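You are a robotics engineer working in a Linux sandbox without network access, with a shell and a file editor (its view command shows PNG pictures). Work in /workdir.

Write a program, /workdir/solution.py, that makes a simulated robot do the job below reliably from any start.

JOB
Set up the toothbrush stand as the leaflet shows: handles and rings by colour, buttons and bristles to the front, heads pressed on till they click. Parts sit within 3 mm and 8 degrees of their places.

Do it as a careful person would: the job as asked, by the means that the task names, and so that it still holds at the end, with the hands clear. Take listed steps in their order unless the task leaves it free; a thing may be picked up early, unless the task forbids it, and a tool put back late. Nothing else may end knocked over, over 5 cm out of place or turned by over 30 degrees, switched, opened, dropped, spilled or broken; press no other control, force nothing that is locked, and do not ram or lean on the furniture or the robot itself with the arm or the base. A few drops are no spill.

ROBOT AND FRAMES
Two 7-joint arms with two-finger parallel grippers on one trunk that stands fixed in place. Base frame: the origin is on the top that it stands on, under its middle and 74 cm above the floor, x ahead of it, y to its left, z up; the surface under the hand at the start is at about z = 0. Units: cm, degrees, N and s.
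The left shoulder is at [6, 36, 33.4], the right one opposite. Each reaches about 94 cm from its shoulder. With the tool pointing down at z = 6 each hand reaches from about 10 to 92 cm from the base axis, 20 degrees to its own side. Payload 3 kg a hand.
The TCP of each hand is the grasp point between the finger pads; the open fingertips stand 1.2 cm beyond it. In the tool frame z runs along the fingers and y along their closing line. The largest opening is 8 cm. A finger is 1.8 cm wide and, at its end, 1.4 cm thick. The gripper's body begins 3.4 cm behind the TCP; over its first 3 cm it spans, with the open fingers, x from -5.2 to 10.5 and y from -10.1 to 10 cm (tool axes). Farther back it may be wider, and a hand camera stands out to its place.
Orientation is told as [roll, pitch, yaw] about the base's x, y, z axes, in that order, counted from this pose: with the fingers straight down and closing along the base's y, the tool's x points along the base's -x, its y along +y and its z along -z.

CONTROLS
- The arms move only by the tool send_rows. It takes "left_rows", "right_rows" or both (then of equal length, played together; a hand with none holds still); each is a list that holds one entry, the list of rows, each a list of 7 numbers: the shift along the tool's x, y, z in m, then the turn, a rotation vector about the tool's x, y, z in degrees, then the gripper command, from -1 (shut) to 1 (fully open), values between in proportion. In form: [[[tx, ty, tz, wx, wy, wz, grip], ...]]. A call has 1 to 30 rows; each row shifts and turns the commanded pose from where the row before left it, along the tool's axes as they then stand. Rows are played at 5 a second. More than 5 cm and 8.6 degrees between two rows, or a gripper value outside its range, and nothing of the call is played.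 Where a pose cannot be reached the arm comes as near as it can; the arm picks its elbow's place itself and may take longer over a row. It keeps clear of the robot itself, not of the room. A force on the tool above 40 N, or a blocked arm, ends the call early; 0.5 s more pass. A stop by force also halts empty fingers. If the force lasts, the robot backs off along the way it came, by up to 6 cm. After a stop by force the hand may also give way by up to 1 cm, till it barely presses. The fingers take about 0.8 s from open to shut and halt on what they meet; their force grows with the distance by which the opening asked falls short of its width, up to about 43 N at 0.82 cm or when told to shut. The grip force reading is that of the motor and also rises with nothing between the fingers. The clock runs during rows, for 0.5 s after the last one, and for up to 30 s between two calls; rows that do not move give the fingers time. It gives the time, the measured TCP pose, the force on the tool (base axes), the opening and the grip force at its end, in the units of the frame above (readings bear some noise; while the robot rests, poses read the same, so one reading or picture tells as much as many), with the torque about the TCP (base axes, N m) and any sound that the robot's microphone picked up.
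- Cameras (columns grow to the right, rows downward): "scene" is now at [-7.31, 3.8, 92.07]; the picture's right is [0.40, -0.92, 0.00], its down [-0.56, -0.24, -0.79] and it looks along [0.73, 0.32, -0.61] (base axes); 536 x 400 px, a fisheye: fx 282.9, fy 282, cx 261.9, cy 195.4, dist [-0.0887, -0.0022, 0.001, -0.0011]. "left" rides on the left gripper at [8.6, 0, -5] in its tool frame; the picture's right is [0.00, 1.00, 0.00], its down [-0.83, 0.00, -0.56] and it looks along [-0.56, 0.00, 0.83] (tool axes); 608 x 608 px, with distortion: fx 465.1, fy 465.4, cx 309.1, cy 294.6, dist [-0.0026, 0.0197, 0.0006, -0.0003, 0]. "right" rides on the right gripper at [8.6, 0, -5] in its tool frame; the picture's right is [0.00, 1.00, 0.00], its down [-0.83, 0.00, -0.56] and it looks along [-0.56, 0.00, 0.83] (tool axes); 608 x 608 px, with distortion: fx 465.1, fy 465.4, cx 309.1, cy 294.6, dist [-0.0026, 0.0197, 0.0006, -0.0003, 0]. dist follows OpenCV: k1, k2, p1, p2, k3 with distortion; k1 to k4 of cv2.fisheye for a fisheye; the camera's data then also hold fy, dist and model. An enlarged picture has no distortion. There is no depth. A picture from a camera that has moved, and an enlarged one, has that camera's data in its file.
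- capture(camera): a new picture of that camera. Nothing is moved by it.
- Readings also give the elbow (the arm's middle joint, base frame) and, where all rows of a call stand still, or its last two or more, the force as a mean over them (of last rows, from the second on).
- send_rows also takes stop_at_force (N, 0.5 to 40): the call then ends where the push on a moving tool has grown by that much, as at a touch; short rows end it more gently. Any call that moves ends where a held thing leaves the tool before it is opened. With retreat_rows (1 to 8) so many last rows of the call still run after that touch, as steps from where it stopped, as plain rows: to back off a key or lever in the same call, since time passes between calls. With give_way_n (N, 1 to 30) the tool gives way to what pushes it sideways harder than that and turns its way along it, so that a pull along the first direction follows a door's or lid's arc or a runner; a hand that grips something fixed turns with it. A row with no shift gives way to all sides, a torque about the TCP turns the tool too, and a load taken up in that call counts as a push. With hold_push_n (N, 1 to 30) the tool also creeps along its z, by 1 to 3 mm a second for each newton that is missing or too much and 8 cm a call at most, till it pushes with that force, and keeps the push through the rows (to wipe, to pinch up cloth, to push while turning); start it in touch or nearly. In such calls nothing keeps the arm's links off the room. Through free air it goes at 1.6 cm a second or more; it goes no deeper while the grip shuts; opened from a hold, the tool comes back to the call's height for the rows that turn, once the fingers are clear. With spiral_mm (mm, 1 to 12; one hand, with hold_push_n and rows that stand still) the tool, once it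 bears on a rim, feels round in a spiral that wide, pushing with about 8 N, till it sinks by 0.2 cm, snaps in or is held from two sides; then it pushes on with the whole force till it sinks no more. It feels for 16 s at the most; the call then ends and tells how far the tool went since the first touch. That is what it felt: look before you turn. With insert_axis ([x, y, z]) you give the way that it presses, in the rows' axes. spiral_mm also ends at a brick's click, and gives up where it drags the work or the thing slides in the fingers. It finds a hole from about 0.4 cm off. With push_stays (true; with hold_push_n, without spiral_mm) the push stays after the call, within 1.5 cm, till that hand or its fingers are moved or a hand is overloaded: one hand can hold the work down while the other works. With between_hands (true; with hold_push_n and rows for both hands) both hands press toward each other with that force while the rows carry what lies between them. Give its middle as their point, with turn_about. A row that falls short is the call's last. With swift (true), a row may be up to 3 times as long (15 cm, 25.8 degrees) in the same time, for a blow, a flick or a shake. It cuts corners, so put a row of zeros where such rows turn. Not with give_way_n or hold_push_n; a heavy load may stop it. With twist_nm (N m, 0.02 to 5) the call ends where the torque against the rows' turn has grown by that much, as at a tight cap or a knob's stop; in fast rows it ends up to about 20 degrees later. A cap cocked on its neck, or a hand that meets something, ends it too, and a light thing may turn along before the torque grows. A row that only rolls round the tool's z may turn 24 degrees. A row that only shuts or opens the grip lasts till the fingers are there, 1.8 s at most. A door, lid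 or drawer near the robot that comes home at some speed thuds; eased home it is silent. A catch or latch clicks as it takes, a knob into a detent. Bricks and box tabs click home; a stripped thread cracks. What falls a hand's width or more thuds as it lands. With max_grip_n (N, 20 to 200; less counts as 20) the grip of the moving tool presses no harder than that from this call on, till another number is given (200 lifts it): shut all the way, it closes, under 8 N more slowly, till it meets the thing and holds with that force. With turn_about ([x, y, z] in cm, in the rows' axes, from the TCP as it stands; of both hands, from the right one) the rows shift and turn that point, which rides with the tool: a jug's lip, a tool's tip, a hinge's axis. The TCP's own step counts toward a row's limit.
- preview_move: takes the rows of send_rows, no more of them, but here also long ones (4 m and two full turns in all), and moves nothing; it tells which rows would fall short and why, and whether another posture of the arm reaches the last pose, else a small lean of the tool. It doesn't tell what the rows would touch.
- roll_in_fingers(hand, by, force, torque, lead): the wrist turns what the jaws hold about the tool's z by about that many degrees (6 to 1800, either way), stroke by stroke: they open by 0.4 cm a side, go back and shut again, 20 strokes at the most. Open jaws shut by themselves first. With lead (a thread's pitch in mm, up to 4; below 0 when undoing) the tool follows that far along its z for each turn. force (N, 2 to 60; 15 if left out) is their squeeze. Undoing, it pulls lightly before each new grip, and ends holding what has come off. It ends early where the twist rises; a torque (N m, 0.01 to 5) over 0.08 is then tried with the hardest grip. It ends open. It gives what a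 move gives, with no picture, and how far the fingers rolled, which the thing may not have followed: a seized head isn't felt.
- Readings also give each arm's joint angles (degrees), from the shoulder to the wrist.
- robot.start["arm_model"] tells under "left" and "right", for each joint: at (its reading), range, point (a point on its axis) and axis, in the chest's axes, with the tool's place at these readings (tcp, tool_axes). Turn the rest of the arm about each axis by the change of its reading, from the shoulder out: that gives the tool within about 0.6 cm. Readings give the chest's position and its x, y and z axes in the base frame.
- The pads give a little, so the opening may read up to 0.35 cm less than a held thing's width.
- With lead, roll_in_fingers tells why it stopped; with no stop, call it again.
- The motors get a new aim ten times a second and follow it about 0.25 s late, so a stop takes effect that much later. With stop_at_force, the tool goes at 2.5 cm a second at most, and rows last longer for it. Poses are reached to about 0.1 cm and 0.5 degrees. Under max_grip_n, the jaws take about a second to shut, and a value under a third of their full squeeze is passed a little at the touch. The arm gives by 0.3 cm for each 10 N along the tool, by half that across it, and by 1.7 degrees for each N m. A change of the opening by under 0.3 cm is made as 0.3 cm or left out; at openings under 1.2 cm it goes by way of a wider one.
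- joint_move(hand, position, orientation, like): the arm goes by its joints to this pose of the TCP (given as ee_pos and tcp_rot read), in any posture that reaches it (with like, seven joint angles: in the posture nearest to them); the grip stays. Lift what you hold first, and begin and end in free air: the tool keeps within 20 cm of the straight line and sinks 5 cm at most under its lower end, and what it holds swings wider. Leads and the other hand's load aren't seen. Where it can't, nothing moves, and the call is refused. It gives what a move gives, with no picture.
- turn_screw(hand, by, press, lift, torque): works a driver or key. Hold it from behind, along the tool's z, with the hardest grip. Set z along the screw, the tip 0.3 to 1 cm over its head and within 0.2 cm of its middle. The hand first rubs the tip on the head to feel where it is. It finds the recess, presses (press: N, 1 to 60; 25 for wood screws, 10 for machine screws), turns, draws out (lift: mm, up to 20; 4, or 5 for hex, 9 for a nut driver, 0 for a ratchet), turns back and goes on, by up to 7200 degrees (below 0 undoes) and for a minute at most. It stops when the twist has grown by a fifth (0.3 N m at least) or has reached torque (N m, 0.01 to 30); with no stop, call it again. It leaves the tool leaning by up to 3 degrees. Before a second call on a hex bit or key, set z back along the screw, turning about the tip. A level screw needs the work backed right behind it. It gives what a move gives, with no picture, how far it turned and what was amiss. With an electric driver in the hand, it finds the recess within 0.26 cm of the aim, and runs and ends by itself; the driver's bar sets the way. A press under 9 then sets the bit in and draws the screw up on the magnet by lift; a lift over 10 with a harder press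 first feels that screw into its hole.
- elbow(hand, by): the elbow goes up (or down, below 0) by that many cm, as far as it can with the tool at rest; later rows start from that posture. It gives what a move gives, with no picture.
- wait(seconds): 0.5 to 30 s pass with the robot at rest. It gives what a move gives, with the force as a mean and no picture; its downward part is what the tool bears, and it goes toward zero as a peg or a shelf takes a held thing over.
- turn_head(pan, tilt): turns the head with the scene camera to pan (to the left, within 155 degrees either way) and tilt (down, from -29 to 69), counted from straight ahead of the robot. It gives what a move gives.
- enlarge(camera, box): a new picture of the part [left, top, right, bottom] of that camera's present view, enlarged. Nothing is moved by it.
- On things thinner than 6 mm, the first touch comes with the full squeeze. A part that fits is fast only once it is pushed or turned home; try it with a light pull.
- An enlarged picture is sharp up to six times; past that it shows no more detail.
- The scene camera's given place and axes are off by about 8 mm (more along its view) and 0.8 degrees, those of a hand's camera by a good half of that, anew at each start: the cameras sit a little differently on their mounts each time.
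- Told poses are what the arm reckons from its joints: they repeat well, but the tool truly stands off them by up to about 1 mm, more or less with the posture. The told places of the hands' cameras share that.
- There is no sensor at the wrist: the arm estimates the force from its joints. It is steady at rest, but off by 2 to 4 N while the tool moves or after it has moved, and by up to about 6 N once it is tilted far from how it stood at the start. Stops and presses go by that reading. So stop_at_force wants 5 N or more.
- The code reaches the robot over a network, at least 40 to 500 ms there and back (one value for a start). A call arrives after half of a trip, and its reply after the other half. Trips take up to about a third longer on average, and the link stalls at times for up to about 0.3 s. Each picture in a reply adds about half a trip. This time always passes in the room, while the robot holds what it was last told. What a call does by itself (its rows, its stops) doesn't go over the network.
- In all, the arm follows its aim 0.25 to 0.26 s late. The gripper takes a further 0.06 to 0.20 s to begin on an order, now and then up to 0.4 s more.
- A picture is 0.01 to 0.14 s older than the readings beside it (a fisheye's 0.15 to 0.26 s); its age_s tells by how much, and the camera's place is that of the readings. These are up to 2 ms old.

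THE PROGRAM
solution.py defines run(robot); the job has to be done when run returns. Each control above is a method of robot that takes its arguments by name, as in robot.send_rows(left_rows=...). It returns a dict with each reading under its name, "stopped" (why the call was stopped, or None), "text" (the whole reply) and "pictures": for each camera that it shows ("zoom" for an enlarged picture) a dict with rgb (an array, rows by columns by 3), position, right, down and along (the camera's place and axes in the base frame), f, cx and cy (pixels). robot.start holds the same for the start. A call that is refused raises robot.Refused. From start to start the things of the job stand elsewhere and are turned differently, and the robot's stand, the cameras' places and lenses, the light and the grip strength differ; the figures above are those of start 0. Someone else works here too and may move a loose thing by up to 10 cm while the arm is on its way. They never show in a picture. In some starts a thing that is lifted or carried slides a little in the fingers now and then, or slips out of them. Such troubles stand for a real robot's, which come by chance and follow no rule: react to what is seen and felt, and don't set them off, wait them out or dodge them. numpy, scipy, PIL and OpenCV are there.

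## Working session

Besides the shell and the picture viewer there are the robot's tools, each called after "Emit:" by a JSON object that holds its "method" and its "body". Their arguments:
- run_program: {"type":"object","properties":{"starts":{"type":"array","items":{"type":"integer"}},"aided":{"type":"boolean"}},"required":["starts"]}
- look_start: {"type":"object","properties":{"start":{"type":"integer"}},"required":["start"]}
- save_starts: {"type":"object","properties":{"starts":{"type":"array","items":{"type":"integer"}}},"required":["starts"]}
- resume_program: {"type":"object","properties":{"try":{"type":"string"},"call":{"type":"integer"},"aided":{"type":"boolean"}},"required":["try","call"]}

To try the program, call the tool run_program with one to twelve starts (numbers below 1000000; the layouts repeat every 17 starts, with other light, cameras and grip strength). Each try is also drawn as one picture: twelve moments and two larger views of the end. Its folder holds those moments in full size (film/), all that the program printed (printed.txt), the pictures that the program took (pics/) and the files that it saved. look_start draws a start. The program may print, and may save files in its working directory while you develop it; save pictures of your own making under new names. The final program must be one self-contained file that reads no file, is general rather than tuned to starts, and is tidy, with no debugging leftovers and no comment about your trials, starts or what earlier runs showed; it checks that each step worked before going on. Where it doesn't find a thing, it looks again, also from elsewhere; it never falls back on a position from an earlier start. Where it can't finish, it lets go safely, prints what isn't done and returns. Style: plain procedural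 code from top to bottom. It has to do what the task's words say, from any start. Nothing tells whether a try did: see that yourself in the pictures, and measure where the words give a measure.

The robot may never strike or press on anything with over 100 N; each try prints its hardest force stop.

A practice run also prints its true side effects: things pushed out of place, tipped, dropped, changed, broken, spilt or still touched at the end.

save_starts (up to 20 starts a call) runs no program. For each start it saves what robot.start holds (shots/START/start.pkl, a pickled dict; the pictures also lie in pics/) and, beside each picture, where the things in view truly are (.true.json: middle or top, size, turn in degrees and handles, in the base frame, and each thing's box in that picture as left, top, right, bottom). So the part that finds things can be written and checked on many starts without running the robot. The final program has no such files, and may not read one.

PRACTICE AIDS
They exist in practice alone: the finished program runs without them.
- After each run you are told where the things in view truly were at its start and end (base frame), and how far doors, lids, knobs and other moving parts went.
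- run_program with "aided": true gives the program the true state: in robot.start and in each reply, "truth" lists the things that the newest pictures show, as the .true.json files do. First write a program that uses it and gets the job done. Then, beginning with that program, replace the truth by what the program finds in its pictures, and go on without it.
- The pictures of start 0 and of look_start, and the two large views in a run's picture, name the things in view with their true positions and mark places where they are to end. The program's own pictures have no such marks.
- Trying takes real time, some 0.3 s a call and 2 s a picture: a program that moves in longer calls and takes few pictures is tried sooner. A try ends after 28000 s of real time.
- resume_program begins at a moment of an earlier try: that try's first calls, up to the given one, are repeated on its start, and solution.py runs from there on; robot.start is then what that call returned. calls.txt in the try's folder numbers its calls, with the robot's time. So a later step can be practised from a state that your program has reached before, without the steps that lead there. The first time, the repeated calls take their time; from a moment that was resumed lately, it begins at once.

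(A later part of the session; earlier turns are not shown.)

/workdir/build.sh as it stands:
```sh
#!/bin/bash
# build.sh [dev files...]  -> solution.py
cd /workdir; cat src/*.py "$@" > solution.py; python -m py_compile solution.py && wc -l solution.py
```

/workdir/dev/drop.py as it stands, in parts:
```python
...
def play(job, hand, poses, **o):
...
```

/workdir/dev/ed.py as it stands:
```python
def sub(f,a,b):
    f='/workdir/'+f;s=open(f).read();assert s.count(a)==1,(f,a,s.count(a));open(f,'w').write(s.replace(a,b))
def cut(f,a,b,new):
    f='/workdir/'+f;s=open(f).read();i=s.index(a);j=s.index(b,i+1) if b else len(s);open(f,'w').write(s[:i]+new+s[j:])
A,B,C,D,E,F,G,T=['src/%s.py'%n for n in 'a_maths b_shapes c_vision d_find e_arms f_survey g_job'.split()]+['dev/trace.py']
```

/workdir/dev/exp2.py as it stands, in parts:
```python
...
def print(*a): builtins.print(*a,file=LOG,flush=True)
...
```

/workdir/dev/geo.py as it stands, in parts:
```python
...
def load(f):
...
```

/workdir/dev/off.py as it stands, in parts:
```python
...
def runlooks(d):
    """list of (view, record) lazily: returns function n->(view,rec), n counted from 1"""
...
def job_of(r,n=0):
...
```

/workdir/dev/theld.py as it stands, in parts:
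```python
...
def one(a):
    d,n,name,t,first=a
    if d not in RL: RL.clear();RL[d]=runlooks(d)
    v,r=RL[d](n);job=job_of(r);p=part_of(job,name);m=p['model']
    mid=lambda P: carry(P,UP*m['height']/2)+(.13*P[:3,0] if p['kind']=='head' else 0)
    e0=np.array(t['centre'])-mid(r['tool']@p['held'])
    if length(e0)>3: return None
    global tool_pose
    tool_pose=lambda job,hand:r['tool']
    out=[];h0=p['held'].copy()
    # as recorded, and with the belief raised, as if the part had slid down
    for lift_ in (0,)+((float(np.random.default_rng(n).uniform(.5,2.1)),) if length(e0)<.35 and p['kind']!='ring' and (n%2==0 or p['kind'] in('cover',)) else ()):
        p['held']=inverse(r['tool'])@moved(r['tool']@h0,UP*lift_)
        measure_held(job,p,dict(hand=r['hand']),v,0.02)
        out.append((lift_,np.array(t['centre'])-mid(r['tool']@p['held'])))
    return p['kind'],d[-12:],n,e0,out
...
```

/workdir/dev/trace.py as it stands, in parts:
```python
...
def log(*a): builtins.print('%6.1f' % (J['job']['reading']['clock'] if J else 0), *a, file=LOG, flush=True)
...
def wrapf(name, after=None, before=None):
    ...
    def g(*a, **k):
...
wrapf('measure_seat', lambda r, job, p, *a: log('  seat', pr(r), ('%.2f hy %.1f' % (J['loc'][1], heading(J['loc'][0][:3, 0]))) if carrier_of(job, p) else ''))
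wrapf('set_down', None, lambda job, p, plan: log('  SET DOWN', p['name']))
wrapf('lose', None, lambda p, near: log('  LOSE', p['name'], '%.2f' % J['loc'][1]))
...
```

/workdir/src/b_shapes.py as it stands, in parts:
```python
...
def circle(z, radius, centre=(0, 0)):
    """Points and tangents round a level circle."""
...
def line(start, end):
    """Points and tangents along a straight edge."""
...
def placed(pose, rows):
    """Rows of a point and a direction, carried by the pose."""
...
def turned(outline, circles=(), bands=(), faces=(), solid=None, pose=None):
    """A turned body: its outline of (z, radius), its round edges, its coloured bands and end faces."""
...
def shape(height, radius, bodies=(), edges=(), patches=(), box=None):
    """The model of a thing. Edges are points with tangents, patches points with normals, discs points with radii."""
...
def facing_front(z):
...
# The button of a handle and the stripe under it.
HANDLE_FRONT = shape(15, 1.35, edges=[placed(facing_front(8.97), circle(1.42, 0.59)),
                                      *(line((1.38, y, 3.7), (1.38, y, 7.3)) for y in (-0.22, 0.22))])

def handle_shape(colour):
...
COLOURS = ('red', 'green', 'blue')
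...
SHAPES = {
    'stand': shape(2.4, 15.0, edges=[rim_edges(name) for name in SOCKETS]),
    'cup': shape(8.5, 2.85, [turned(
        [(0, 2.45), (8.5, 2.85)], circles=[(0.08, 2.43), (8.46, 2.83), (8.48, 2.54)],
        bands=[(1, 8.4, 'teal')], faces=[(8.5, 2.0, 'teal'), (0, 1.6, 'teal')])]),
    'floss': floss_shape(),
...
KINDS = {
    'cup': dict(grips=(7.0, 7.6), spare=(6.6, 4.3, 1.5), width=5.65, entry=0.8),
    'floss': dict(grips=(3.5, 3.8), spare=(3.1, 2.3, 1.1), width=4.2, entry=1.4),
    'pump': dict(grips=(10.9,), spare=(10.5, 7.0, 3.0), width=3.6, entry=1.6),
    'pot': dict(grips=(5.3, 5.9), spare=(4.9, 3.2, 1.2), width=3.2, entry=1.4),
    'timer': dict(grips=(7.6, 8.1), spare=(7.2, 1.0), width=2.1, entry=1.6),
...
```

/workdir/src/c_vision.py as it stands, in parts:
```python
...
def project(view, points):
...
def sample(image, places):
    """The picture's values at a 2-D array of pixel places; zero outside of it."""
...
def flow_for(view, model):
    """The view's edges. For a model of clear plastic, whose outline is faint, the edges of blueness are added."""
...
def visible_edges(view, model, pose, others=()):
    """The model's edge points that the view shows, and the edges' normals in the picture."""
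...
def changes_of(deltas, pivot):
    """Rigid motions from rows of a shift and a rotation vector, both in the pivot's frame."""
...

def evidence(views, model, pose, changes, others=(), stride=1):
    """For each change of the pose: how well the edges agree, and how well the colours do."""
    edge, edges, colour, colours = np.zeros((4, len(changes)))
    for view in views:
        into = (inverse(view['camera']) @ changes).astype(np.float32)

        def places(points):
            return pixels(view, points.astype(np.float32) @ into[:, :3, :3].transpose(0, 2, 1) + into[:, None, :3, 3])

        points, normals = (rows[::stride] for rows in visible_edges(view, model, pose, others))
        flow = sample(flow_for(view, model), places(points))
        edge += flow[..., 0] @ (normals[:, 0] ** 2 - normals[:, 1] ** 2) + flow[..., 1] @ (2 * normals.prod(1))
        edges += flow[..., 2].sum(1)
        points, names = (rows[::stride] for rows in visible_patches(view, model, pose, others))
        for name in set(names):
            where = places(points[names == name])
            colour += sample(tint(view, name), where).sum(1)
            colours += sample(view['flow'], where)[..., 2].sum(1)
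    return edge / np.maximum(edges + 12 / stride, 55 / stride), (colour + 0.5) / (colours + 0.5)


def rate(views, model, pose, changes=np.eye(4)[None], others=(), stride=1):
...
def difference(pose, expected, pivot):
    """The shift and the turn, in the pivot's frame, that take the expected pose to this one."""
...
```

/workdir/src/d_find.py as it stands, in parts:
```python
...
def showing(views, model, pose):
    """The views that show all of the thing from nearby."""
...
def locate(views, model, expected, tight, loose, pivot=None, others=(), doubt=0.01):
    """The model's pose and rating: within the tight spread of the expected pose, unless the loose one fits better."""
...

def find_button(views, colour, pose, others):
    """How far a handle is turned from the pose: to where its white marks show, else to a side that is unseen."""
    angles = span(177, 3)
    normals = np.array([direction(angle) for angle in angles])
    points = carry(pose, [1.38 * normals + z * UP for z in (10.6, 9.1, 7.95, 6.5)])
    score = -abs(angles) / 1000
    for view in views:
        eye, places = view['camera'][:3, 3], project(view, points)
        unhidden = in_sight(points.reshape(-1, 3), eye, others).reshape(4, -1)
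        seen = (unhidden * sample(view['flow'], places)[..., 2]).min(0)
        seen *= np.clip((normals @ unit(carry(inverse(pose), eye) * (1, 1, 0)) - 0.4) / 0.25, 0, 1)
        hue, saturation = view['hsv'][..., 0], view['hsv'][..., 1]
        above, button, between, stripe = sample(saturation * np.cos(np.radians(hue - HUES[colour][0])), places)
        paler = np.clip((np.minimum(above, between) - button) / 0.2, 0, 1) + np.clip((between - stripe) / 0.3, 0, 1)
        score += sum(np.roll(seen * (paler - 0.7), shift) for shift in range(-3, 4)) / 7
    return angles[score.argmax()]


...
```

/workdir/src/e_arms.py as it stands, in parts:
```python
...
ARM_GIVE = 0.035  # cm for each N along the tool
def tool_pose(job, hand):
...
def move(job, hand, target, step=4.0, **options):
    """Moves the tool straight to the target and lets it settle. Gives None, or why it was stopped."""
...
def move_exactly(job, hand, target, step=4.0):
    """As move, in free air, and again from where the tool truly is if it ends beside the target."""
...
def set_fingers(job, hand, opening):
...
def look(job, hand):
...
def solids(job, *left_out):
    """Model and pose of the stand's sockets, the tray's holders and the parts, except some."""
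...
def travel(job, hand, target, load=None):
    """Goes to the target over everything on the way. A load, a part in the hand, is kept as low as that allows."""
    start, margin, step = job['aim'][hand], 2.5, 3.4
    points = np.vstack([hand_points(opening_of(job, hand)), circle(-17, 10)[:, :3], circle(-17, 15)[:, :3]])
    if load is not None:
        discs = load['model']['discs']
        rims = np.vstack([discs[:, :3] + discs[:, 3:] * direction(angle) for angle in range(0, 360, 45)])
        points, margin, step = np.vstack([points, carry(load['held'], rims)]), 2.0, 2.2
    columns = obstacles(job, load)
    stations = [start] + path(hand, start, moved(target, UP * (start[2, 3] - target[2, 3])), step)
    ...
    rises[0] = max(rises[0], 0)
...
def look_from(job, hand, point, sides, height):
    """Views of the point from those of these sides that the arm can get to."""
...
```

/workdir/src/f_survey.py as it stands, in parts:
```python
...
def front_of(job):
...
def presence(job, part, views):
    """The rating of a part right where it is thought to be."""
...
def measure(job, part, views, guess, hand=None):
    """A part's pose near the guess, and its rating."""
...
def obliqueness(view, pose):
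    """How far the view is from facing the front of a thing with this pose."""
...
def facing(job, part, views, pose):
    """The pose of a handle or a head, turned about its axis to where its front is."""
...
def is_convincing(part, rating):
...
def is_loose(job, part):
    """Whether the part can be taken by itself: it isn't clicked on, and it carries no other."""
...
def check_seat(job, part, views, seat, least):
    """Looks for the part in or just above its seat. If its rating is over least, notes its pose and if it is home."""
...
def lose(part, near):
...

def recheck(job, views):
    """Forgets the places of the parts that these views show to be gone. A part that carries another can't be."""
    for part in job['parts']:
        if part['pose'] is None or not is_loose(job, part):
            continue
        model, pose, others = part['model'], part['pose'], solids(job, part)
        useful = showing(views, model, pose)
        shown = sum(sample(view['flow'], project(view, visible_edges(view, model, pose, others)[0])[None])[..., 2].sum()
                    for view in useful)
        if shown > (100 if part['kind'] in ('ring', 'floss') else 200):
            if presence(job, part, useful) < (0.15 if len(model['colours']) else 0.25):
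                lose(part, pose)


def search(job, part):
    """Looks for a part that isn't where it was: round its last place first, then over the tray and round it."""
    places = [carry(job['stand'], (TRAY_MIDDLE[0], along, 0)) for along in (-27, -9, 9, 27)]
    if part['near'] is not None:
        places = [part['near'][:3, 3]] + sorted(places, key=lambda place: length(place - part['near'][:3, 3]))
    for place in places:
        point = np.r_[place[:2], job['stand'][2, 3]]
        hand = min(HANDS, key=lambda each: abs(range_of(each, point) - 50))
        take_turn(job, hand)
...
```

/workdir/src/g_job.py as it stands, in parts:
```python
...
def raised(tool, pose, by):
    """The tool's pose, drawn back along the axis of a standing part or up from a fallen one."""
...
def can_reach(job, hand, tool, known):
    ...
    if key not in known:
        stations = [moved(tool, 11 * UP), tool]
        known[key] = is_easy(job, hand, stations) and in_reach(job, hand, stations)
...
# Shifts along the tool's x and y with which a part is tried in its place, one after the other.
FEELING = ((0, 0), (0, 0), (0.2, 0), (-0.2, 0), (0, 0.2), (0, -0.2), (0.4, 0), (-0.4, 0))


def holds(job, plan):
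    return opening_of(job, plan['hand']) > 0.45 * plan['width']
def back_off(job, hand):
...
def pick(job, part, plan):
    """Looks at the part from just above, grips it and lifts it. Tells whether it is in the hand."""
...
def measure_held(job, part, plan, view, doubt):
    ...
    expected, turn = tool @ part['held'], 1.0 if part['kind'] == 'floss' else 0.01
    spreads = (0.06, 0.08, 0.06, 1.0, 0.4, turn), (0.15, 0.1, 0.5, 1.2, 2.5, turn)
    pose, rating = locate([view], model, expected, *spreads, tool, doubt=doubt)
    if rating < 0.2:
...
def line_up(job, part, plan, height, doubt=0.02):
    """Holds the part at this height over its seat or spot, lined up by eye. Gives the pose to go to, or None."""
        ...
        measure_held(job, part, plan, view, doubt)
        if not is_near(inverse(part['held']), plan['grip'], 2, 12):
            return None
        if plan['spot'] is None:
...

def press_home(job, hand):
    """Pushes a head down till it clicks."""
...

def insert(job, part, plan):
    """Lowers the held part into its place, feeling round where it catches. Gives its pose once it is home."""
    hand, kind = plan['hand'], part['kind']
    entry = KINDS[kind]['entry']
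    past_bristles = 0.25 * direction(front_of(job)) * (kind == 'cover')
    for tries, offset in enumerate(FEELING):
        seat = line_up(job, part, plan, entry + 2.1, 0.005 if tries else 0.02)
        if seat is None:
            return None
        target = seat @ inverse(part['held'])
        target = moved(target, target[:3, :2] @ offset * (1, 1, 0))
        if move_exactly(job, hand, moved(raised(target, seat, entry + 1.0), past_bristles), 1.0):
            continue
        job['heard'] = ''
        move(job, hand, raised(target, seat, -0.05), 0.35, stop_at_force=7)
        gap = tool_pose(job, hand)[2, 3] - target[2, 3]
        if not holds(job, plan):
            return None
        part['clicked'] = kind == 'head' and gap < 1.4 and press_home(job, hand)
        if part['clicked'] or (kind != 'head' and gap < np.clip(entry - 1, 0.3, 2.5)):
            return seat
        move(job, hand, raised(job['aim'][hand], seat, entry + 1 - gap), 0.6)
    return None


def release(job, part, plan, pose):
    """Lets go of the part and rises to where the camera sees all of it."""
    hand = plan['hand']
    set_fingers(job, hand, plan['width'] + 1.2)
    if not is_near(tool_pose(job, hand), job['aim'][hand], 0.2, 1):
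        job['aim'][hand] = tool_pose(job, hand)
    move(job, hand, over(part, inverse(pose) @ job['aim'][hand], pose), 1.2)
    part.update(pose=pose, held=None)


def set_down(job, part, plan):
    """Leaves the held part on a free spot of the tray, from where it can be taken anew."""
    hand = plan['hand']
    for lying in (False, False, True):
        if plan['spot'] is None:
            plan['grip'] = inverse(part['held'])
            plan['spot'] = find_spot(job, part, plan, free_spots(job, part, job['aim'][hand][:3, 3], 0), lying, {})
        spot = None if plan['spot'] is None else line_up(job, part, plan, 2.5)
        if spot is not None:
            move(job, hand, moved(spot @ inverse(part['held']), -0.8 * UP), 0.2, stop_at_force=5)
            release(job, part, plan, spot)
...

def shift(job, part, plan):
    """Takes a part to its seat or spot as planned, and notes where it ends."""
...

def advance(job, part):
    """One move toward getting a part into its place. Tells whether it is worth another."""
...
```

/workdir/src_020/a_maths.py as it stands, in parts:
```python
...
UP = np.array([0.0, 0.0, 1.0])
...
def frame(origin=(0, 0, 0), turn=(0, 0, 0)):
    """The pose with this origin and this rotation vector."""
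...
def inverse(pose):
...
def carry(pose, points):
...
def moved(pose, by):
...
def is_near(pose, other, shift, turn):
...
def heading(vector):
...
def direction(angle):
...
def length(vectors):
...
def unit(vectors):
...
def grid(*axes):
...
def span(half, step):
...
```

View /tmp/held.png

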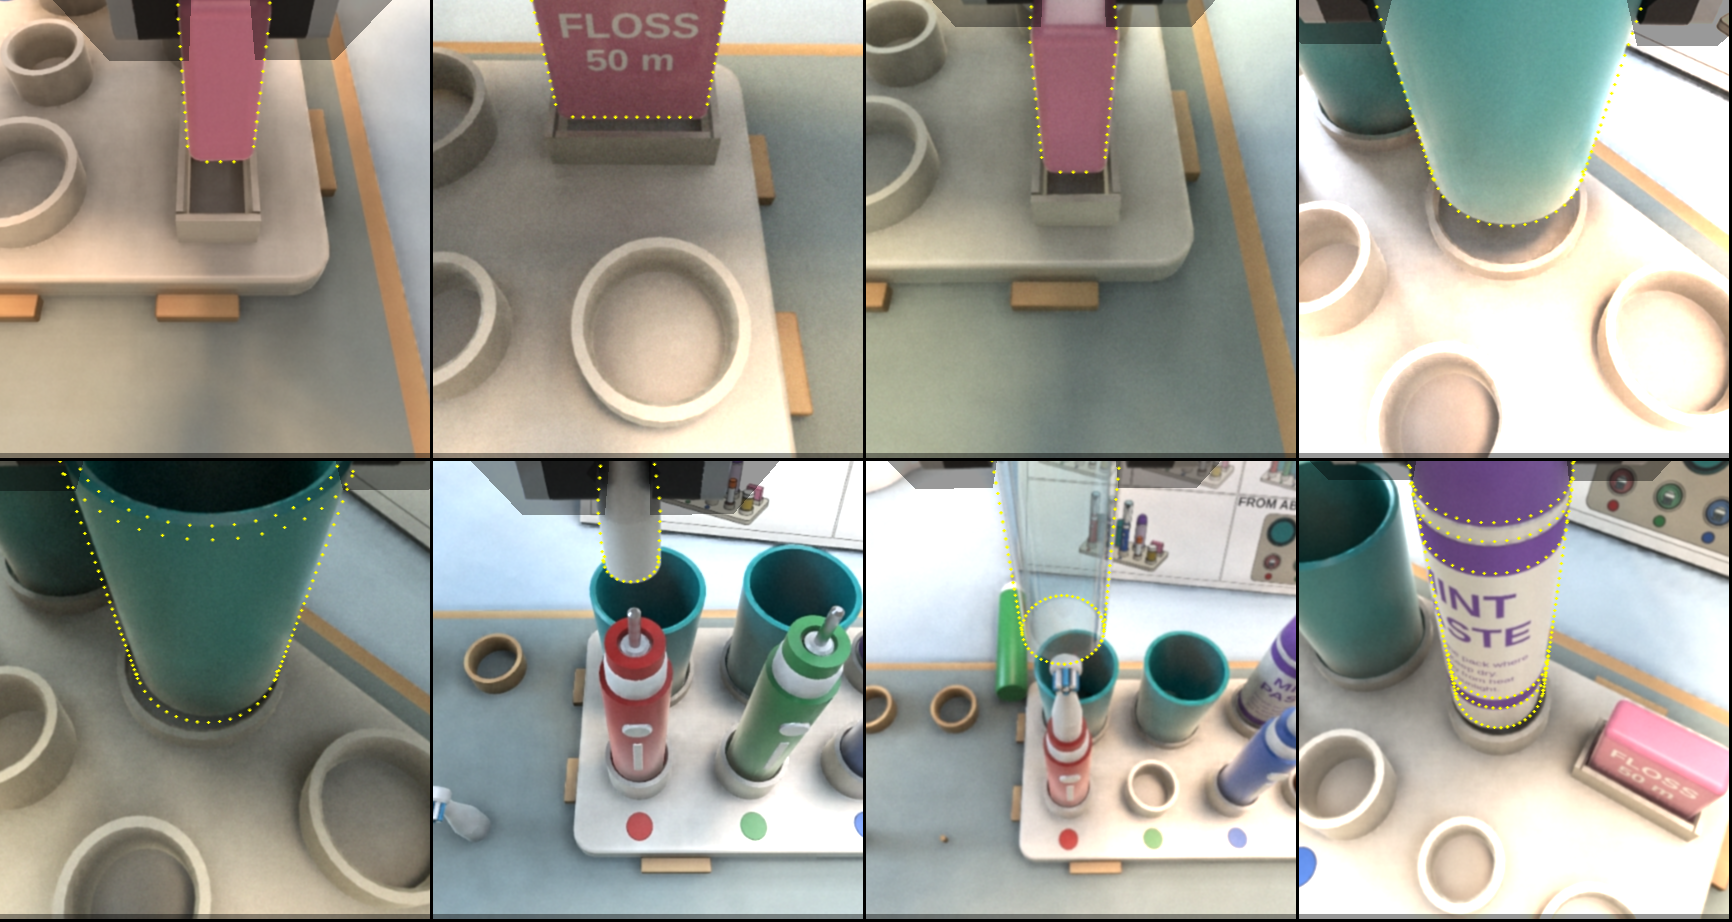

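```bash
cd /workdir && sed -i 's/uniform(.5,2.1)/uniform(.5,1.7)/' dev/theld.py && cat > /tmp/p2.py <<'E'
def crosswise(view, model, pose):
    points, normals = visible_edges(view, model, pose)
    places = project(view, points)
    weights = (unit(project(view, points - 0.1 * UP) - places) * normals).sum(1) ** 2
    flow = sample(flow_for(view, model), places[None])[0]
    agreement = flow[:, 0] * (normals[:, 0] ** 2 - normals[:, 1] ** 2) + flow[:, 1] * 2 * normals.prod(1)
    return weights @ agreement / (weights @ flow[:, 2] + 2)

def measure_held(job, part, plan, view, doubt):
    tool, model = tool_pose(job, plan['hand']), part['model']
    expected, turn = tool @ part['held'], 1.0 if part['kind'] == 'floss' else 0.01
    spreads = (0.06, 0.08, 0.06, 1.0, 0.4, turn), (0.15, 0.1, 0.15, 1.2, 2.5, turn)
    slides = np.arange(-0.16, 2.0, 0.04)
    scores = np.array([crosswise(view, model, moved(expected, -UP * slide)) for slide in slides])
    slide = slides[np.argmax(scores - 0.15 * (slides > 0.2))]
    if slide > 0.2:
        expected = moved(expected, -UP * slide)
    pose, rating = locate([view], model, expected, *spreads, tool, doubt=doubt)
    if rating < 0.2:
        swings = changes_of(grid([0], [0], np.arange(0, 2, 0.2), [0], span(100, 2), [0]), tool)
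        expected = max(swings @ expected, key=lambda swung: rate([view], model, swung, stride=2)[0])
        pose, rating = locate([view], model, expected, *spreads, tool, doubt=doubt)
        rating -= 0.2
    if rating > 0.25 and difference(pose, expected, tool)[2] > -0.3:
        part['held'] = inverse(tool) @ pose
E
timeout 560 python dev/theld.py /tmp/p2.py; echo OLD; timeout 300 python dev/theld.py | grep -v "^    made"
```

```text
73 s
cup real: bad 2 of 101  made-up slides: bad 0 of 15
    real 018_start201 24 [ 0.3 -0.   0.7] -> [ 0.4 -0.   0.7]
    real 020_start240 27 [ 0.1  0.2 -2.3] -> [ 0.1  0.2 -2.3]
floss real: bad 0 of 61  made-up slides: bad 0 of 22
pump real: bad 8 of 58  made-up slides: bad 0 of 14
    real 021_start302 32 [-0.  -0.  -2.5] -> [-0.1 -0.1 -2.5]
    real 021_start302 33 [-0.1 -0.1 -2.4] -> [-0.1 -0.1 -1. ]
    real 021_start302 34 [-0.1 -0.1 -2.5] -> [-0.1 -0.1 -1.1]
    real 021_start302 35 [-0.  -0.  -2.5] -> [-0.1 -0.  -2.5]
    real 021_start302 36 [-0.1  0.  -2.5] -> [-0.1 -0.  -2.5]
    real 021_start302 37 [-0.1 -0.1 -2.6] -> [-0.1 -0.1 -2.6]
    real 021_start302 38 [-0.1 -0.1 -2.6] -> [-0.1 -0.1 -1.1]
pot real: bad 0 of 59  made-up slides: bad 1 of 20
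    made 019_start235 54 0.8 -> [-0.1 -0.1 -1. ]
timer real: bad 0 of 52  made-up slides: bad 0 of 15
handle real: bad 1 of 110  made-up slides: bad 2 of 48
    real 020_start243 53 [ 0.1 -0.   0. ] -> [0.1 0.  1.1]
    made 020_start248 56 1.4 -> [-0.2  0.2 -1.4]
    made 020_start253 56 1.4 -> [ 0.1 -0.2 -1.5]
ring real: bad 0 of 108  made-up slides: bad 0 of 0
head real: bad 0 of 35  made-up slides: bad 0 of 19
cover real: bad 2 of 95  made-up slides: bad 26 of 93
    real 020_start241 101 [-0.3 -0.2 -0. ] -> [-0.3 -0.3  0. ]
    real 021_start307 84 [-0.  -0.   0.5] -> [-0.  -0.   0.5]
    made 018_start200 97 1.3 -> [ 0.1  0.1 -1.3]
    made 018_start205 96 1.4 -> [-0.  -0.  -1.3]
    made 018_start207 76 1.5 -> [-0.1 -0.1 -1.5]
OLD
57 s
cup real: bad 10 of 101  made-up slides: bad 14 of 15
    real 018_start201 24 [ 0.3 -0.   0.7] -> [ 0.3 -0.   0.7]
    real 020_start240 27 [ 0.1  0.2 -2.3] -> [ 0.1  0.2 -2.3]
    real 020_start240 28 [ 0.   0.1 -2.1] -> [-0.1  0.1 -2.1]
    real 020_start240 29 [-0.1  0.1 -2.1] -> [-0.1  0.  -2.1]
    real 020_start240 30 [-0.1  0.1 -2.1] -> [-0.1  0.  -2.2]
    real 020_start240 31 [-0.   0.1 -2.1] -> [-0.1  0.  -2.1]
    real 020_start240 32 [-0.2 -0.  -2.1] -> [-0.2 -0.  -2.1]
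floss real: bad 2 of 61  made-up slides: bad 1 of 22
    real 019_start224 33 [ 0.   0.1 -1.7] -> [ 0.1  0.1 -0.8]
    real 021_start305 32 [ 0.1 -0.  -1.9] -> [ 0.1 -0.  -1.4]
pump real: bad 12 of 58  made-up slides: bad 2 of 14
    real 018_start201 36 [-0.1 -0.  -1.4] -> [-0.   0.  -1.4]
    real 018_start201 37 [ 0.   0.1 -1.3] -> [ 0.   0.  -1.5]
    real 018_start201 38 [ 0.1 -0.  -1.4] -> [ 0.1 -0.  -1.5]
    real 021_start302 31 [-0.  -0.1 -2. ] -> [-0.1 -0.1 -1.9]
    real 021_start302 32 [-0.  -0.  -2.5] -> [-0.1 -0.1 -2.5]
    real 021_start302 33 [-0.1 -0.1 -2.4] -> [-0.1 -0.1 -2.5]
    real 021_start302 34 [-0.1 -0.1 -2.5] -> [-0.1 -0.1 -2.6]
pot real: bad 0 of 59  made-up slides: bad 16 of 20
timer real: bad 2 of 52  made-up slides: bad 4 of 15
    real 018_start205 40 [ 0.   0.  -1.7] -> [-0.  -0.1 -0.6]
    real 019_start228 58 [-0.1 -0.1 -1.7] -> [-0.2 -0.2 -0.7]
handle real: bad 1 of 110  made-up slides: bad 27 of 48
    real 021_start305 58 [ 0.2  0.  -1.4] -> [ 0.1  0.1 -1.4]
ring real: bad 0 of 108  made-up slides: bad 0 of 0
head real: bad 0 of 35  made-up slides: bad 6 of 19
cover real: bad 3 of 95  made-up slides: bad 74 of 93
    real 020_start241 101 [-0.3 -0.2 -0. ] -> [-0.3 -0.3  0.1]
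    real 021_start307 83 [0.1 0.1 0. ] -> [-0.   0.   0.5]
    real 021_start307 84 [-0.  -0.   0.5] -> [-0.  -0.   0.5]
```

```bash
cd /workdir && sed 's/np.arange(-0.16, 2.0, 0.04)/np.arange(-0.16, 2.7, 0.04)/' /tmp/p2.py > /tmp/p3.py && timeout 280 python dev/theld.py /tmp/p3.py | grep -v "^    made"; cat > dev/tfinal.py <<'E'
exec(open('/workdir/dev/off.py').read())
import multiprocessing as mp,re
cv2.setNumThreads(1)
def one(a):
    d,n,k=a;g=runlooks(d);V=[g(i) for i in range(n-k+1,n+1)];views=[v for v,r in V];r=V[-1][1];job=job_of(r);out=[]
    for p in job['parts']:
        if not p['placed'] or p['pose'] is None or not is_loose(job,p) or p['kind']=='head': continue
        m,P=p['model'],p['pose'];u=showing(views,m,P)
        if not u: continue
        mid=P@frame(UP*m['height']/2);turn=3 if p['kind']=='floss' else .01
        r0=presence(job,p,u)
        Q,r1=locate(u,m,P,(0.1,0.1,0.05,0.3,0.3,0.01),(0.4,0.4,0.4,9,9,turn),mid,solids(job,p))
        dd=difference(Q,P,mid)
        T=[t for _,rr in V for t in rr['truth'] if p['kind'] in t['name'] and 'centre' in t]
        t=min(T,key=lambda t:length(np.array(t['centre'])-mid[:3,3])) if T else None
        out.append((d[-12:],n,p['name'],len(u),round(r0,2),round(r1,2),round(length(dd[:3]),2),round(length(dd[3:]),1),t and round(length(np.array(t['centre'])-mid[:3,3]),1),t and t['tilt']))
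    return out
if __name__=='__main__':
    J=[]
    for d in sorted(glob.glob('/workdir/runs/02[0-9]_*')):
        for l in open(d+'/log.txt'):
            m=re.search(r'recheck #(\d+) (\d) views',l)
            if m and int(m.group(2)): J.append((d,int(m.group(1)),int(m.group(2))))
    J=[j for i,j in enumerate(J) if '/021' in j[0] or i%3==0]
    with mp.Pool(2) as P: R=sum(P.map(one,J),[])
    print(len(J),len(R))
    for x in R:
        if x[6]>.25 or x[7]>3.5 or (x[8] or 0)>.3 or (x[9] or 0)>4 or x[4]<.25: print(*x)
E
timeout 280 python dev/tfinal.py
```

```text
73 s
cup real: bad 1 of 101  made-up slides: bad 0 of 15
    real 018_start201 24 [ 0.3 -0.   0.7] -> [ 0.4 -0.   0.7]
floss real: bad 0 of 61  made-up slides: bad 0 of 22
pump real: bad 1 of 58  made-up slides: bad 0 of 14
    real 021_start302 40 [ 0.9  0.5 -1. ] -> [ 0.9  0.5 -1.1]
pot real: bad 0 of 59  made-up slides: bad 1 of 20
timer real: bad 0 of 52  made-up slides: bad 0 of 15
handle real: bad 1 of 110  made-up slides: bad 2 of 48
    real 020_start243 53 [ 0.1 -0.   0. ] -> [0.1 0.  1.1]
ring real: bad 0 of 108  made-up slides: bad 0 of 0
head real: bad 0 of 35  made-up slides: bad 0 of 19
cover real: bad 2 of 95  made-up slides: bad 26 of 93
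    real 020_start241 101 [-0.3 -0.2 -0. ] -> [-0.3 -0.3  0. ]
    real 021_start307 84 [-0.  -0.   0.5] -> [-0.  -0.   0.5]
54 353
020_start238 86 floss 1 0.0 0.0 0.0 0.0 0.2 0
020_start238 86 timer 1 0.08 0.32 0.31 2.6 0.1 0
020_start238 86 red ring 3 0.77 0.77 0.26 0.0 0.2 0
020_start238 100 second cup 2 0.8 0.86 0.26 1.4 0.1 0
020_start238 100 pump 1 -0.01 -0.01 0.01 0.0 0.2 0
020_start238 100 timer 2 0.56 0.63 0.39 4.0 0.1 0
020_start238 100 blue ring 2 0.0 0.0 0.0 0.0 0.1 0
020_start238 113 pump 1 -0.01 -0.01 0.01 0.0 0.2 0
020_start238 113 blue ring 2 0.0 0.0 0.0 0.0 0.1 0
020_start238 124 red ring 3 0.76 0.76 0.26 0.1 0.2 0
020_start238 135 floss 1 0.0 0.0 0.0 0.0 0.2 0
020_start238 135 pump 2 0.17 0.17 0.15 0.1 0.2 0
020_start238 135 timer 1 0.0 0.0 0.02 0.0 0.1 0
020_start238 146 floss 1 0.0 0.0 0.0 0.0 0.2 0
020_start238 146 pump 2 0.18 0.29 0.23 6.7 0.2 0
020_start238 146 timer 1 -0.0 0.01 0.02 0.0 0.1 0
020_start239 65 pump 1 0.6 0.61 0.32 1.2 0.2 0
020_start239 65 timer 1 0.54 0.54 0.35 0.2 0.1 0
020_start240 133 pot 1 0.0 0.0 0.0 0.0 0.1 0
020_start240 142 pot 1 0.0 0.0 0.0 0.0 0.1 0
020_start240 162 pot 1 0.0 0.0 0.0 0.0 0.1 0
020_start240 181 pot 1 0.0 0.0 0.0 0.0 0.1 0
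020_start241 113 second cup 3 0.31 0.38 0.43 1.8 0.1 0
020_start242 78 pump 1 0.67 0.68 0.27 0.0 0.2 0
020_start242 78 pot 1 0.0 0.0 0.0 0.0 0.1 0
020_start242 119 floss 1 0.09 0.09 0.06 0.0 0.2 0
020_start242 119 pot 2 0.67 0.75 0.47 7.8 0.1 0
020_start243 102 pump 1 0.0 0.0 0.0 0.0 0.2 0
020_start243 102 timer 1 -0.01 0.31 0.22 7.3 0.1 0
020_start245 65 pot 1 0.64 0.69 0.7 8.2 0.1 0
020_start248 112 timer 1 0.0 0.0 0.0 0.0 0.1 0
020_start248 112 blue ring 1 0.17 0.17 0.15 0.0 0.0 0
020_start253 86 floss 1 0.06 0.14 0.23 10.0 0.1 0
021_start302 44 floss 3 0.26 0.67 0.7 15.4 0.7 16
021_start302 118 floss 3 0.32 0.55 0.64 12.4 0.6 13
021_start305 94 pump 1 0.68 0.68 0.29 0.1 0.2 0
021_start305 94 pot 1 0.7 0.7 0.27 0.1 0.2 0
021_start315 97 second cup 3 0.28 0.37 0.41 1.4 0.1 0
```

```bash
cd /workdir && python dev/mkhandles.py && for r in "1.42 1.38" "1.39 1.35" "1.42 1.35" "1.37 1.36"; do set -- $r; cat > /tmp/p4.py <<E
HANDLE_FRONT = shape(15, 1.35, edges=[placed(facing_front(8.97), circle($1, 0.59)), *(line(($2, y, 3.7), ($2, y, 7.3)) for y in (-0.22, 0.22))])
SHAPES.update({c+' handle':handle_shape(c) for c in COLOURS})
E
echo $r; python dev/thandle.py /tmp/p4.py | head -3; done; awk '/== blue handle/{p=1} /== red ring/{p=0} p' runs/021_start303/log.txt | cut -c1-160
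```

```text
227
1.42 1.38
0 20 27 median 0.2 sd 0.4  >4: 0 of 135  max 0.9
20 38 174 median 0.8 sd 0.4  >4: 0 of 870  max 1.7
38 50 16 median 1.8 sd 0.4  >4: 0 of 80  max 2.5
1.39 1.35
0 20 27 median 0.2 sd 0.4  >4: 0 of 135  max 0.8
20 38 174 median 0.2 sd 0.3  >4: 0 of 870  max 1.0
38 50 16 median 0.7 sd 0.3  >4: 0 of 80  max 1.4
1.42 1.35
0 20 27 median 0.2 sd 0.4  >4: 0 of 135  max 0.8
20 38 174 median 0.1 sd 0.4  >4: 0 of 870  max 1.3
38 50 16 median 0.6 sd 0.3  >4: 0 of 80  max 1.4
1.37 1.36
0 20 27 median 0.2 sd 0.4  >4: 0 of 135  max 0.9
20 38 174 median 0.4 sd 0.3  >4: 0 of 870  max 1.2
38 50 16 median 1.0 sd 0.2  >4: 0 of 80  max 1.6
 484.8 == blue handle 
 484.8   not in reach left [13.57, -17.02, 12.71] y-14.8 l179.9
 484.8   plan ('left', 'side', 45, 'tilt', 0, 'at', [0.0, 0.0, 11.85], ('turn', 0)) 2.4s
 496.7   look#49 [13.51, -17.02, 0.96] y-44.8 l0.1 0.65 | T [-0.0, 0.0, -0.1] y45.0 l0
 496.7   front 3 -> [13.51, -17.02, 0.96] y-43.0 l0.1
 502.4     mv l [13.52, -17.04, 12.81] err [-0.08, -0.09, -0.09] F [-0.6, -0.4, 0.1] w 4.68 [58, 18, 23, 130, -14, 34, -86] ['stop_at_force']  
 502.4   pre#50 [-0.0, -0.01, 0.0] 0.71
 507.2   pick True w 2.61
 515.0   held#51 [0.02, 0.02, -0.1] [0.2, 0.1, 0.0] 0.74 w 2.61  | T [0.0, 0.0, -0.1] y43.0 l0
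 515.0   seat [43.69, 3.06, 2.39] y-45.0 l0.0 
 520.5     mv l [43.67, 3.07, 14.08] err [0.05, -0.0, 0.06] F [0.5, -1.2, -0.5] w 2.61 [31, 11, 10, 137, -3, 32, -137] ['stop_at_force']  
 530.5   LOSE blue handle 0.74
 530.5   check#53 True [0.02, -0.0, 0.03] yaw -1.4 lean 0.0 0.50 | T [-0.0, 0.0, -0.1] y43.0 l0
```

```bash
cd /workdir && cat > /tmp/e.py <<'E'
exec(open('/workdir/dev/ed.py').read())
sub(B,'circle(1.42, 0.59)','circle(1.4, 0.59)')
sub(B,'line((1.38, y, 3.7), (1.38, y, 7.3))','line((1.35, y, 3.7), (1.35, y, 7.3))')
sub(C,'''def evidence(views''','''def agreement(flow, normals):
    """How well edges with these normals agree with the picture's edges at their places."""
    return flow[..., 0] * (normals[:, 0] ** 2 - normals[:, 1] ** 2) + flow[..., 1] * 2 * normals.prod(1)


def evidence(views''')
sub(C,'''        edge += flow[..., 0] @ (normals[:, 0] ** 2 - normals[:, 1] ** 2) + flow[..., 1] @ (2 * normals.prod(1))
''','''        edge += agreement(flow, normals).sum(1)
''')
sub(D,'''def find_button(''','''def find_slide(view, model, pose):
    """How far a thing has sunk from the pose, told by those of its edges that sinking moves in the picture."""
    slides, scores = np.arange(-0.16, 2.7, 0.04), []
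    for slide in slides:
        points, normals = visible_edges(view, model, moved(pose, -UP * slide))
        places = project(view, points)
        weights = (unit(project(view, points - 0.1 * UP) - places) * normals).sum(1) ** 2
        flow = sample(flow_for(view, model), places[None])[0]
        scores.append(weights @ agreement(flow, normals) / (weights @ flow[:, 2] + 2) - 0.15 * (slide > 0.2))
    slide = slides[np.argmax(scores)]
    return slide if slide > 0.2 else 0.0


def find_button(''')
sub(G,'''    spreads = (0.06, 0.08, 0.06, 1.0, 0.4, turn), (0.15, 0.1, 0.5, 1.2, 2.5, turn)
''','''    expected = moved(expected, -UP * find_slide(view, model, expected))
    spreads = (0.06, 0.08, 0.06, 1.0, 0.4, turn), (0.15, 0.1, 0.15, 1.2, 2.5, turn)
''')
sub(G,"plan['grip'], 2, 12):\n            return None","plan['grip'], 3.2, 12):\n            return None")
sub(G,"stations = [moved(tool, 11 * UP), tool]","stations = [moved(tool, 11.5 * UP), tool]")
sub(E,"carry(load['held'], rims)]), 2.0, 2.2","carry(load['held'], rims)]), 2.6, 2.2")
cut(G,'def press_home(','def release(','''def insert(job, part, plan):
    """Lowers the held part into its place, feeling round where it catches. Gives its pose once it is in.

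    A head is only set loosely on its shaft.
    """
    hand, kind = plan['hand'], part['kind']
    entry, short = KINDS[kind]['entry'], LOOSE_HEAD * (kind == 'head')
    past_bristles = 0.25 * direction(front_of(job)) * (kind == 'cover')
    for tries, offset in enumerate(FEELING):
        seat = line_up(job, part, plan, entry + 2.6, 0.005 if tries else 0.02)
        if seat is None:
            return None
        target = seat @ inverse(part['held'])
        target = moved(target, target[:3, :2] @ offset * (1, 1, 0))
        if move_exactly(job, hand, moved(raised(target, seat, entry + 1.0), past_bristles), 1.0):
            continue
        slid = max(target[2, 3] - (seat @ plan['grip'])[2, 3], 0)
        move(job, hand, raised(target, seat, short or -0.05 - slid), 0.35, stop_at_force=7)
        gap = tool_pose(job, hand)[2, 3] - target[2, 3]
        if not holds(job, plan):
            return None
        if gap < np.clip(entry - 1, 0.3, 2.5) + 0.75 * short:
            return raised(seat, seat, short)
        move(job, hand, raised(job['aim'][hand], seat, entry + 1 - gap), 0.6)
    return None


def press_home(job, hand):
    """Pushes the gripped head down till it clicks."""
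    for force in (27, 30):
        if play(job, hand, [job['aim'][hand]] * 14, hold_push_n=force):
            break
        pressed = tool_pose(job, hand)
        job['aim'][hand] = moved(pressed, -ARM_GIVE * force * UP)
        move(job, hand, pressed, 0.4)
        if has_clicked(job):
            break


''')
sub(G,'''def holds(job, plan):''','''# How far above its place a head is let go, to be looked at before it is pressed on.
LOOSE_HEAD = 0.8


def has_clicked(job):
    return 'snap' in job['heard'] or 'click' in job['heard']


def holds(job, plan):''')
sub(G,"FEELING = ((0, 0), (0, 0), (0.2, 0), (-0.2, 0), (0, 0.2), (0, -0.2), (0.4, 0), (-0.4, 0))\n\n\n","FEELING = ((0, 0), (0, 0), (0.2, 0), (-0.2, 0), (0, 0.2), (0, -0.2), (0.4, 0), (-0.4, 0))\n\n")
sub(G,"else line_up(job, part, plan, 2.5)","else line_up(job, part, plan, 2.8)")
sub(G,"moved(spot @ inverse(part['held']), -0.8 * UP)","moved(spot @ inverse(part['held']), -1.2 * UP)")
cut(G,'def shift(','def advance(','''def press_on(job, part, plan, gripped):
    """Grips the loose head on its shaft again and presses it on, if it faces the front. Tells whether it clicked."""
    hand, loose, views = plan['hand'], part['pose'], [look(job, plan['hand'])]
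    pose, rating = measure(job, part, views, loose, hand)
    if not is_convincing(part, rating):
        lose(part, loose)
        return False
    pose = part['pose'] = facing(job, part, views, pose)
    miss = inverse(loose) @ pose
    if not has_clicked(job) and (length(miss[:2, 3]) > 0.4 or abs(heading(miss[:3, 0])) > 3.5):
        return False
    move(job, hand, moved(gripped, UP * (pose[2, 3] - loose[2, 3])), 0.5, stop_at_force=8)
    set_fingers(job, hand, 0)
    if holds(job, plan):
        press_home(job, hand)
    part['clicked'] = has_clicked(job)
    release(job, part, plan, raised(loose, loose, -LOOSE_HEAD) if part['clicked'] else pose)
    return part['clicked']


def confirm(job, part, hand):
    """Looks whether the part that was just let go is home; at a handle from the front, to see how it is turned."""
    seat, views = part['pose'], [look(job, hand)]
    if part['kind'] == 'handle' and obliqueness(views[0], seat) > 38:
        views = look_from(job, hand, carry(seat, 7 * UP), [front_of(job)], 22) or views
    lose(part, seat)
    check_seat(job, part, views, seat, 0.25)


def shift(job, part, plan):
    """Takes a part to its seat or spot as planned, and notes where it ends."""
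    hand = job['hand'] = plan['hand']
    if not pick(job, part, plan):
        return
    job['heard'] = ''
    pose = insert(job, part, plan) if plan['spot'] is None else None
    if pose is not None:
        gripped = job['aim'][hand]
        release(job, part, plan, pose)
        if part['kind'] != 'head' or press_on(job, part, plan, gripped):
            confirm(job, part, hand)
    elif holds(job, plan):
        set_down(job, part, plan)
    if part['held'] is not None:
        lose(part, tool_pose(job, hand))
        set_fingers(job, hand, plan['width'] + 2)
        back_off(job, hand)


''')
cut(F,'def recheck(','def search(','''def recheck(job, views):
    """Notes which parts these views show to be gone, or jolted in their seats. A part that carries another can't be."""
    for part in job['parts']:
        if part['pose'] is None or not is_loose(job, part):
            continue
        model, pose, others = part['model'], part['pose'], solids(job, part)
        useful = showing(views, model, pose)
        shown = sum(sample(view['flow'], project(view, visible_edges(view, model, pose, others)[0])[None])[..., 2].sum()
                    for view in useful)
        if shown < (100 if part['kind'] in ('ring', 'floss') else 200):
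            continue
        rating = presence(job, part, useful)
        if rating < (0.15 if len(model['colours']) else 0.25):
            lose(part, pose)
        elif part['placed']:
            jolted, better = locate(useful, model, pose, (0.1, 0.1, 0.05, 0.3, 0.3, 0.01), (0.4, 0.4, 0.4, 9, 9, 3),
                                    pose @ frame(UP * model['height'] / 2), others)
            if better > max(rating + 0.15, 0.45) and not is_near(jolted, pose, 0.35, 6):
                part.update(pose=jolted, placed=False)


''')
sub(T,"wrapf('set_down',","wrapf('press_on', lambda r, job, p, *a: log('  pressed', r))\nwrapf('find_slide', lambda r, *a: r and log('  SLIDE %.2f' % r))\nwrapf('set_down',")
E
python /tmp/e.py && ./build.sh; awk 'length>120{print FILENAME": "FNR": "length}' src/*.py; cat dev/drop.py /tmp/cfg.py; cat dev/trecheck.py; tail -5 runs/021_start302/calls.txt | cut -c1-200
```

```text
1880 solution.py


# ---- practice only: drops parts on purpose, and goes on after failures
_play2 = play
DROP = {}
def play(job, hand, poses, **o):
    if not DROP:
        rng = np.random.default_rng(abs(hash(tuple(job['robot'].start['right_ee_pos']) + tuple(job['robot'].start['left_ee_pos']) + (SALT,))) % 2 ** 32)
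        names = [p['name'] for p in job['parts'] if p['kind'] in DROP_KINDS]
        DROP.update(rng=rng, left={n: rng.integers(3, 30) for n in rng.choice(names, min(DROP_COUNT, len(names)), replace=False)})
        log('drops', {str(k): int(v) for k, v in DROP['left'].items()})
    part = next((p for p in job['parts'] if p['held'] is not None and p['name'] in DROP['left']), None)
    if part is None or hand != job['hand'] or job['opening'][hand] > 0:
        return _play2(job, hand, poses, **o)
    k = DROP['left'][part['name']]
    if k >= len(poses) or 'hold_push_n' in o:
        DROP['left'][part['name']] -= len(poses) if 'hold_push_n' not in o else 0
        return _play2(job, hand, poses, **o)
    del DROP['left'][part['name']]
    stretch = poses[max(k - 24, 0):k + 3]
    if k > 24: _play2(job, hand, poses[:k - 24], **o)
    rows = rows_along(job['aim'][hand], stretch, 0)
    for r in rows[-3:]: r[6] = float(np.clip((opening_of(job, hand) + 0.8) / 4 - 1, -1, 1))
    job['reading'] = job['robot'].send_rows(**{hand + '_rows': [rows]})
    job['aim'][hand] = tool_pose(job, hand) if job['reading']['stopped'] else stretch[-1]
    _play2(job, hand, [job['aim'][hand]] * 6)
    _play2(job, hand, [job['aim'][hand]] * 4)
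    log('  DROP', part['name'], 'at', np.round(tool_pose(job, hand)[:3, 3], 1).tolist(), 'w', opening_of(job, hand))
    return 'the held thing left the tool'
_set_up = set_up
def set_up(job):
    for part in job['parts'][:LAST]:
        while not part['placed'] and is_due(job, part):
            part['tries'] += 1
            if part['tries'] > 14 or not advance(job, part):
                log('GAVE UP', part['name'])
                break
    if all(p['placed'] for p in job['parts']): _set_up(job)
SALT=3
DROP_COUNT=5
DROP_KINDS=['handle','ring','head','cover','cup']
LAST=18
exec(open('/workdir/dev/off.py').read())
d=sys.argv[1];g=runlooks(d);base=int(sys.argv[2])
job0=job_of(g(base)[1])
for n in map(int,sys.argv[3:]):
    views=[g(k)[0] for k in (n-2,n-1,n)];job=job0;o=[]
    for part in job['parts']:
        useful=[] if part['pose'] is None else showing(views,part['model'],part['pose'])
        others=solids(job,part)
        ne=sum(len(visible_edges(v,part['model'],part['pose'],others)[0]) for v in useful)
        if ne:
            p,r=locate(useful,part['model'],part['pose'],(0.15,0.15,0.1,0.5,0.5,0.01),(0.2,0.2,0.1,1,1,0.01),others=others)
            e,c=evidence(useful,part['model'],p,np.eye(4)[None],others)
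            o.append('%s %dv %d %.2f/%.2f'%(part['name'].replace('first','1').replace('second','2'),len(useful),ne,e[0],c[0]))
    print(n,'; '.join(o))
631 934.9 s send_rows
632 935.9 s send_rows
633 935.9 s capture
634 939.4 s send_rows
635 944.1 s send_rows
```

```bash
cd /workdir && cat > /tmp/e.py <<'E'
exec(open('/workdir/dev/ed.py').read())
sub(G,'''    entry, short = KINDS[kind]['entry'], LOOSE_HEAD * (kind == 'head')
''','''    entry = KINDS[kind]['entry']
    slack = entry - 0.4 if kind == 'head' else np.clip(entry - 1, 0.3, 2.5)
''')
sub(G,'''        move(job, hand, raised(target, seat, short or -0.05 - slid), 0.35, stop_at_force=7)
''','''        move(job, hand, raised(target, seat, LOOSE_HEAD if kind == 'head' else -0.05 - slid), 0.35, stop_at_force=7)
''')
sub(G,'''        if gap < np.clip(entry - 1, 0.3, 2.5) + 0.75 * short:
            return raised(seat, seat, short)
''','''        if gap < slack:
            return raised(seat, seat, LOOSE_HEAD) if kind == 'head' else seat
''')
cut(G,'def press_on(','def confirm(','''def press_on(job, part, plan):
    """Grips the loose head on its shaft again and presses it on, if it faces the front. Tells whether it clicked."""
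    hand, loose = plan['hand'], part['pose']
    views, part['clicked'] = [look(job, hand)], has_clicked(job)
    pose, rating = measure(job, part, views, loose, hand)
    if not is_convincing(part, rating):
        lose(part, loose)
        return False
    pose = part['pose'] = facing(job, part, views, pose)
    miss = inverse(loose) @ pose
    if not part['clicked'] and (length(miss[:2, 3]) > 0.4 or abs(heading(miss[:3, 0])) > 3.5):
        return False
    move(job, hand, moved(loose, pose[:3, 3] - loose[:3, 3]) @ plan['grip'], 0.5, stop_at_force=8)
    set_fingers(job, hand, 0)
    if holds(job, plan):
        press_home(job, hand)
    part['clicked'] = has_clicked(job)
    release(job, part, plan, raised(loose, loose, -LOOSE_HEAD) if part['clicked'] else pose)
    return part['clicked']


''')
sub(G,"        gripped = job['aim'][hand]\n","")
sub(G,"press_on(job, part, plan, gripped)","press_on(job, part, plan)")
E
python /tmp/e.py; cat > dev/slide.py <<'E'


# ---- practice only: grips parts higher, or turned, than the program believes
_pick2 = pick
RNG = {}
MOST = dict(cup=1.8, floss=1.5, pump=2.1, pot=1.6, timer=1.5, handle=1.3, head=0.9, cover=2.0, ring=0)
def pick(job, part, plan):
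    rng = RNG.setdefault(0, np.random.default_rng(abs(hash(tuple(job['robot'].start['right_ee_pos']))) % 2 ** 32))
    if part['tries'] > 1 or plan['spot'] is not None or part['kind'] == 'ring' or rng.random() < 0.35:
        return _pick2(job, part, plan)
    s = rng.uniform(0.4, 1) * MOST[part['kind']]
    s = min(s, part['model']['height'] + 0.6 - plan['grip'][2, 3])
    a = rng.choice((-1, 1)) * rng.uniform(4, 9) * (part['kind'] in ('handle', 'head'))
    if a and rng.random() < 0.5: s = 0
    log('  FAKE slide %.1f turn %.1f' % (s, a))
    ok = _pick2(job, part, dict(plan, grip=frame(UP * s, UP * a) @ plan['grip']))
    if ok: part['held'] = inverse(plan['grip'])
    return ok
E
./build.sh dev/trace.py dev/slide.py
```

```text
1983 solution.py
```

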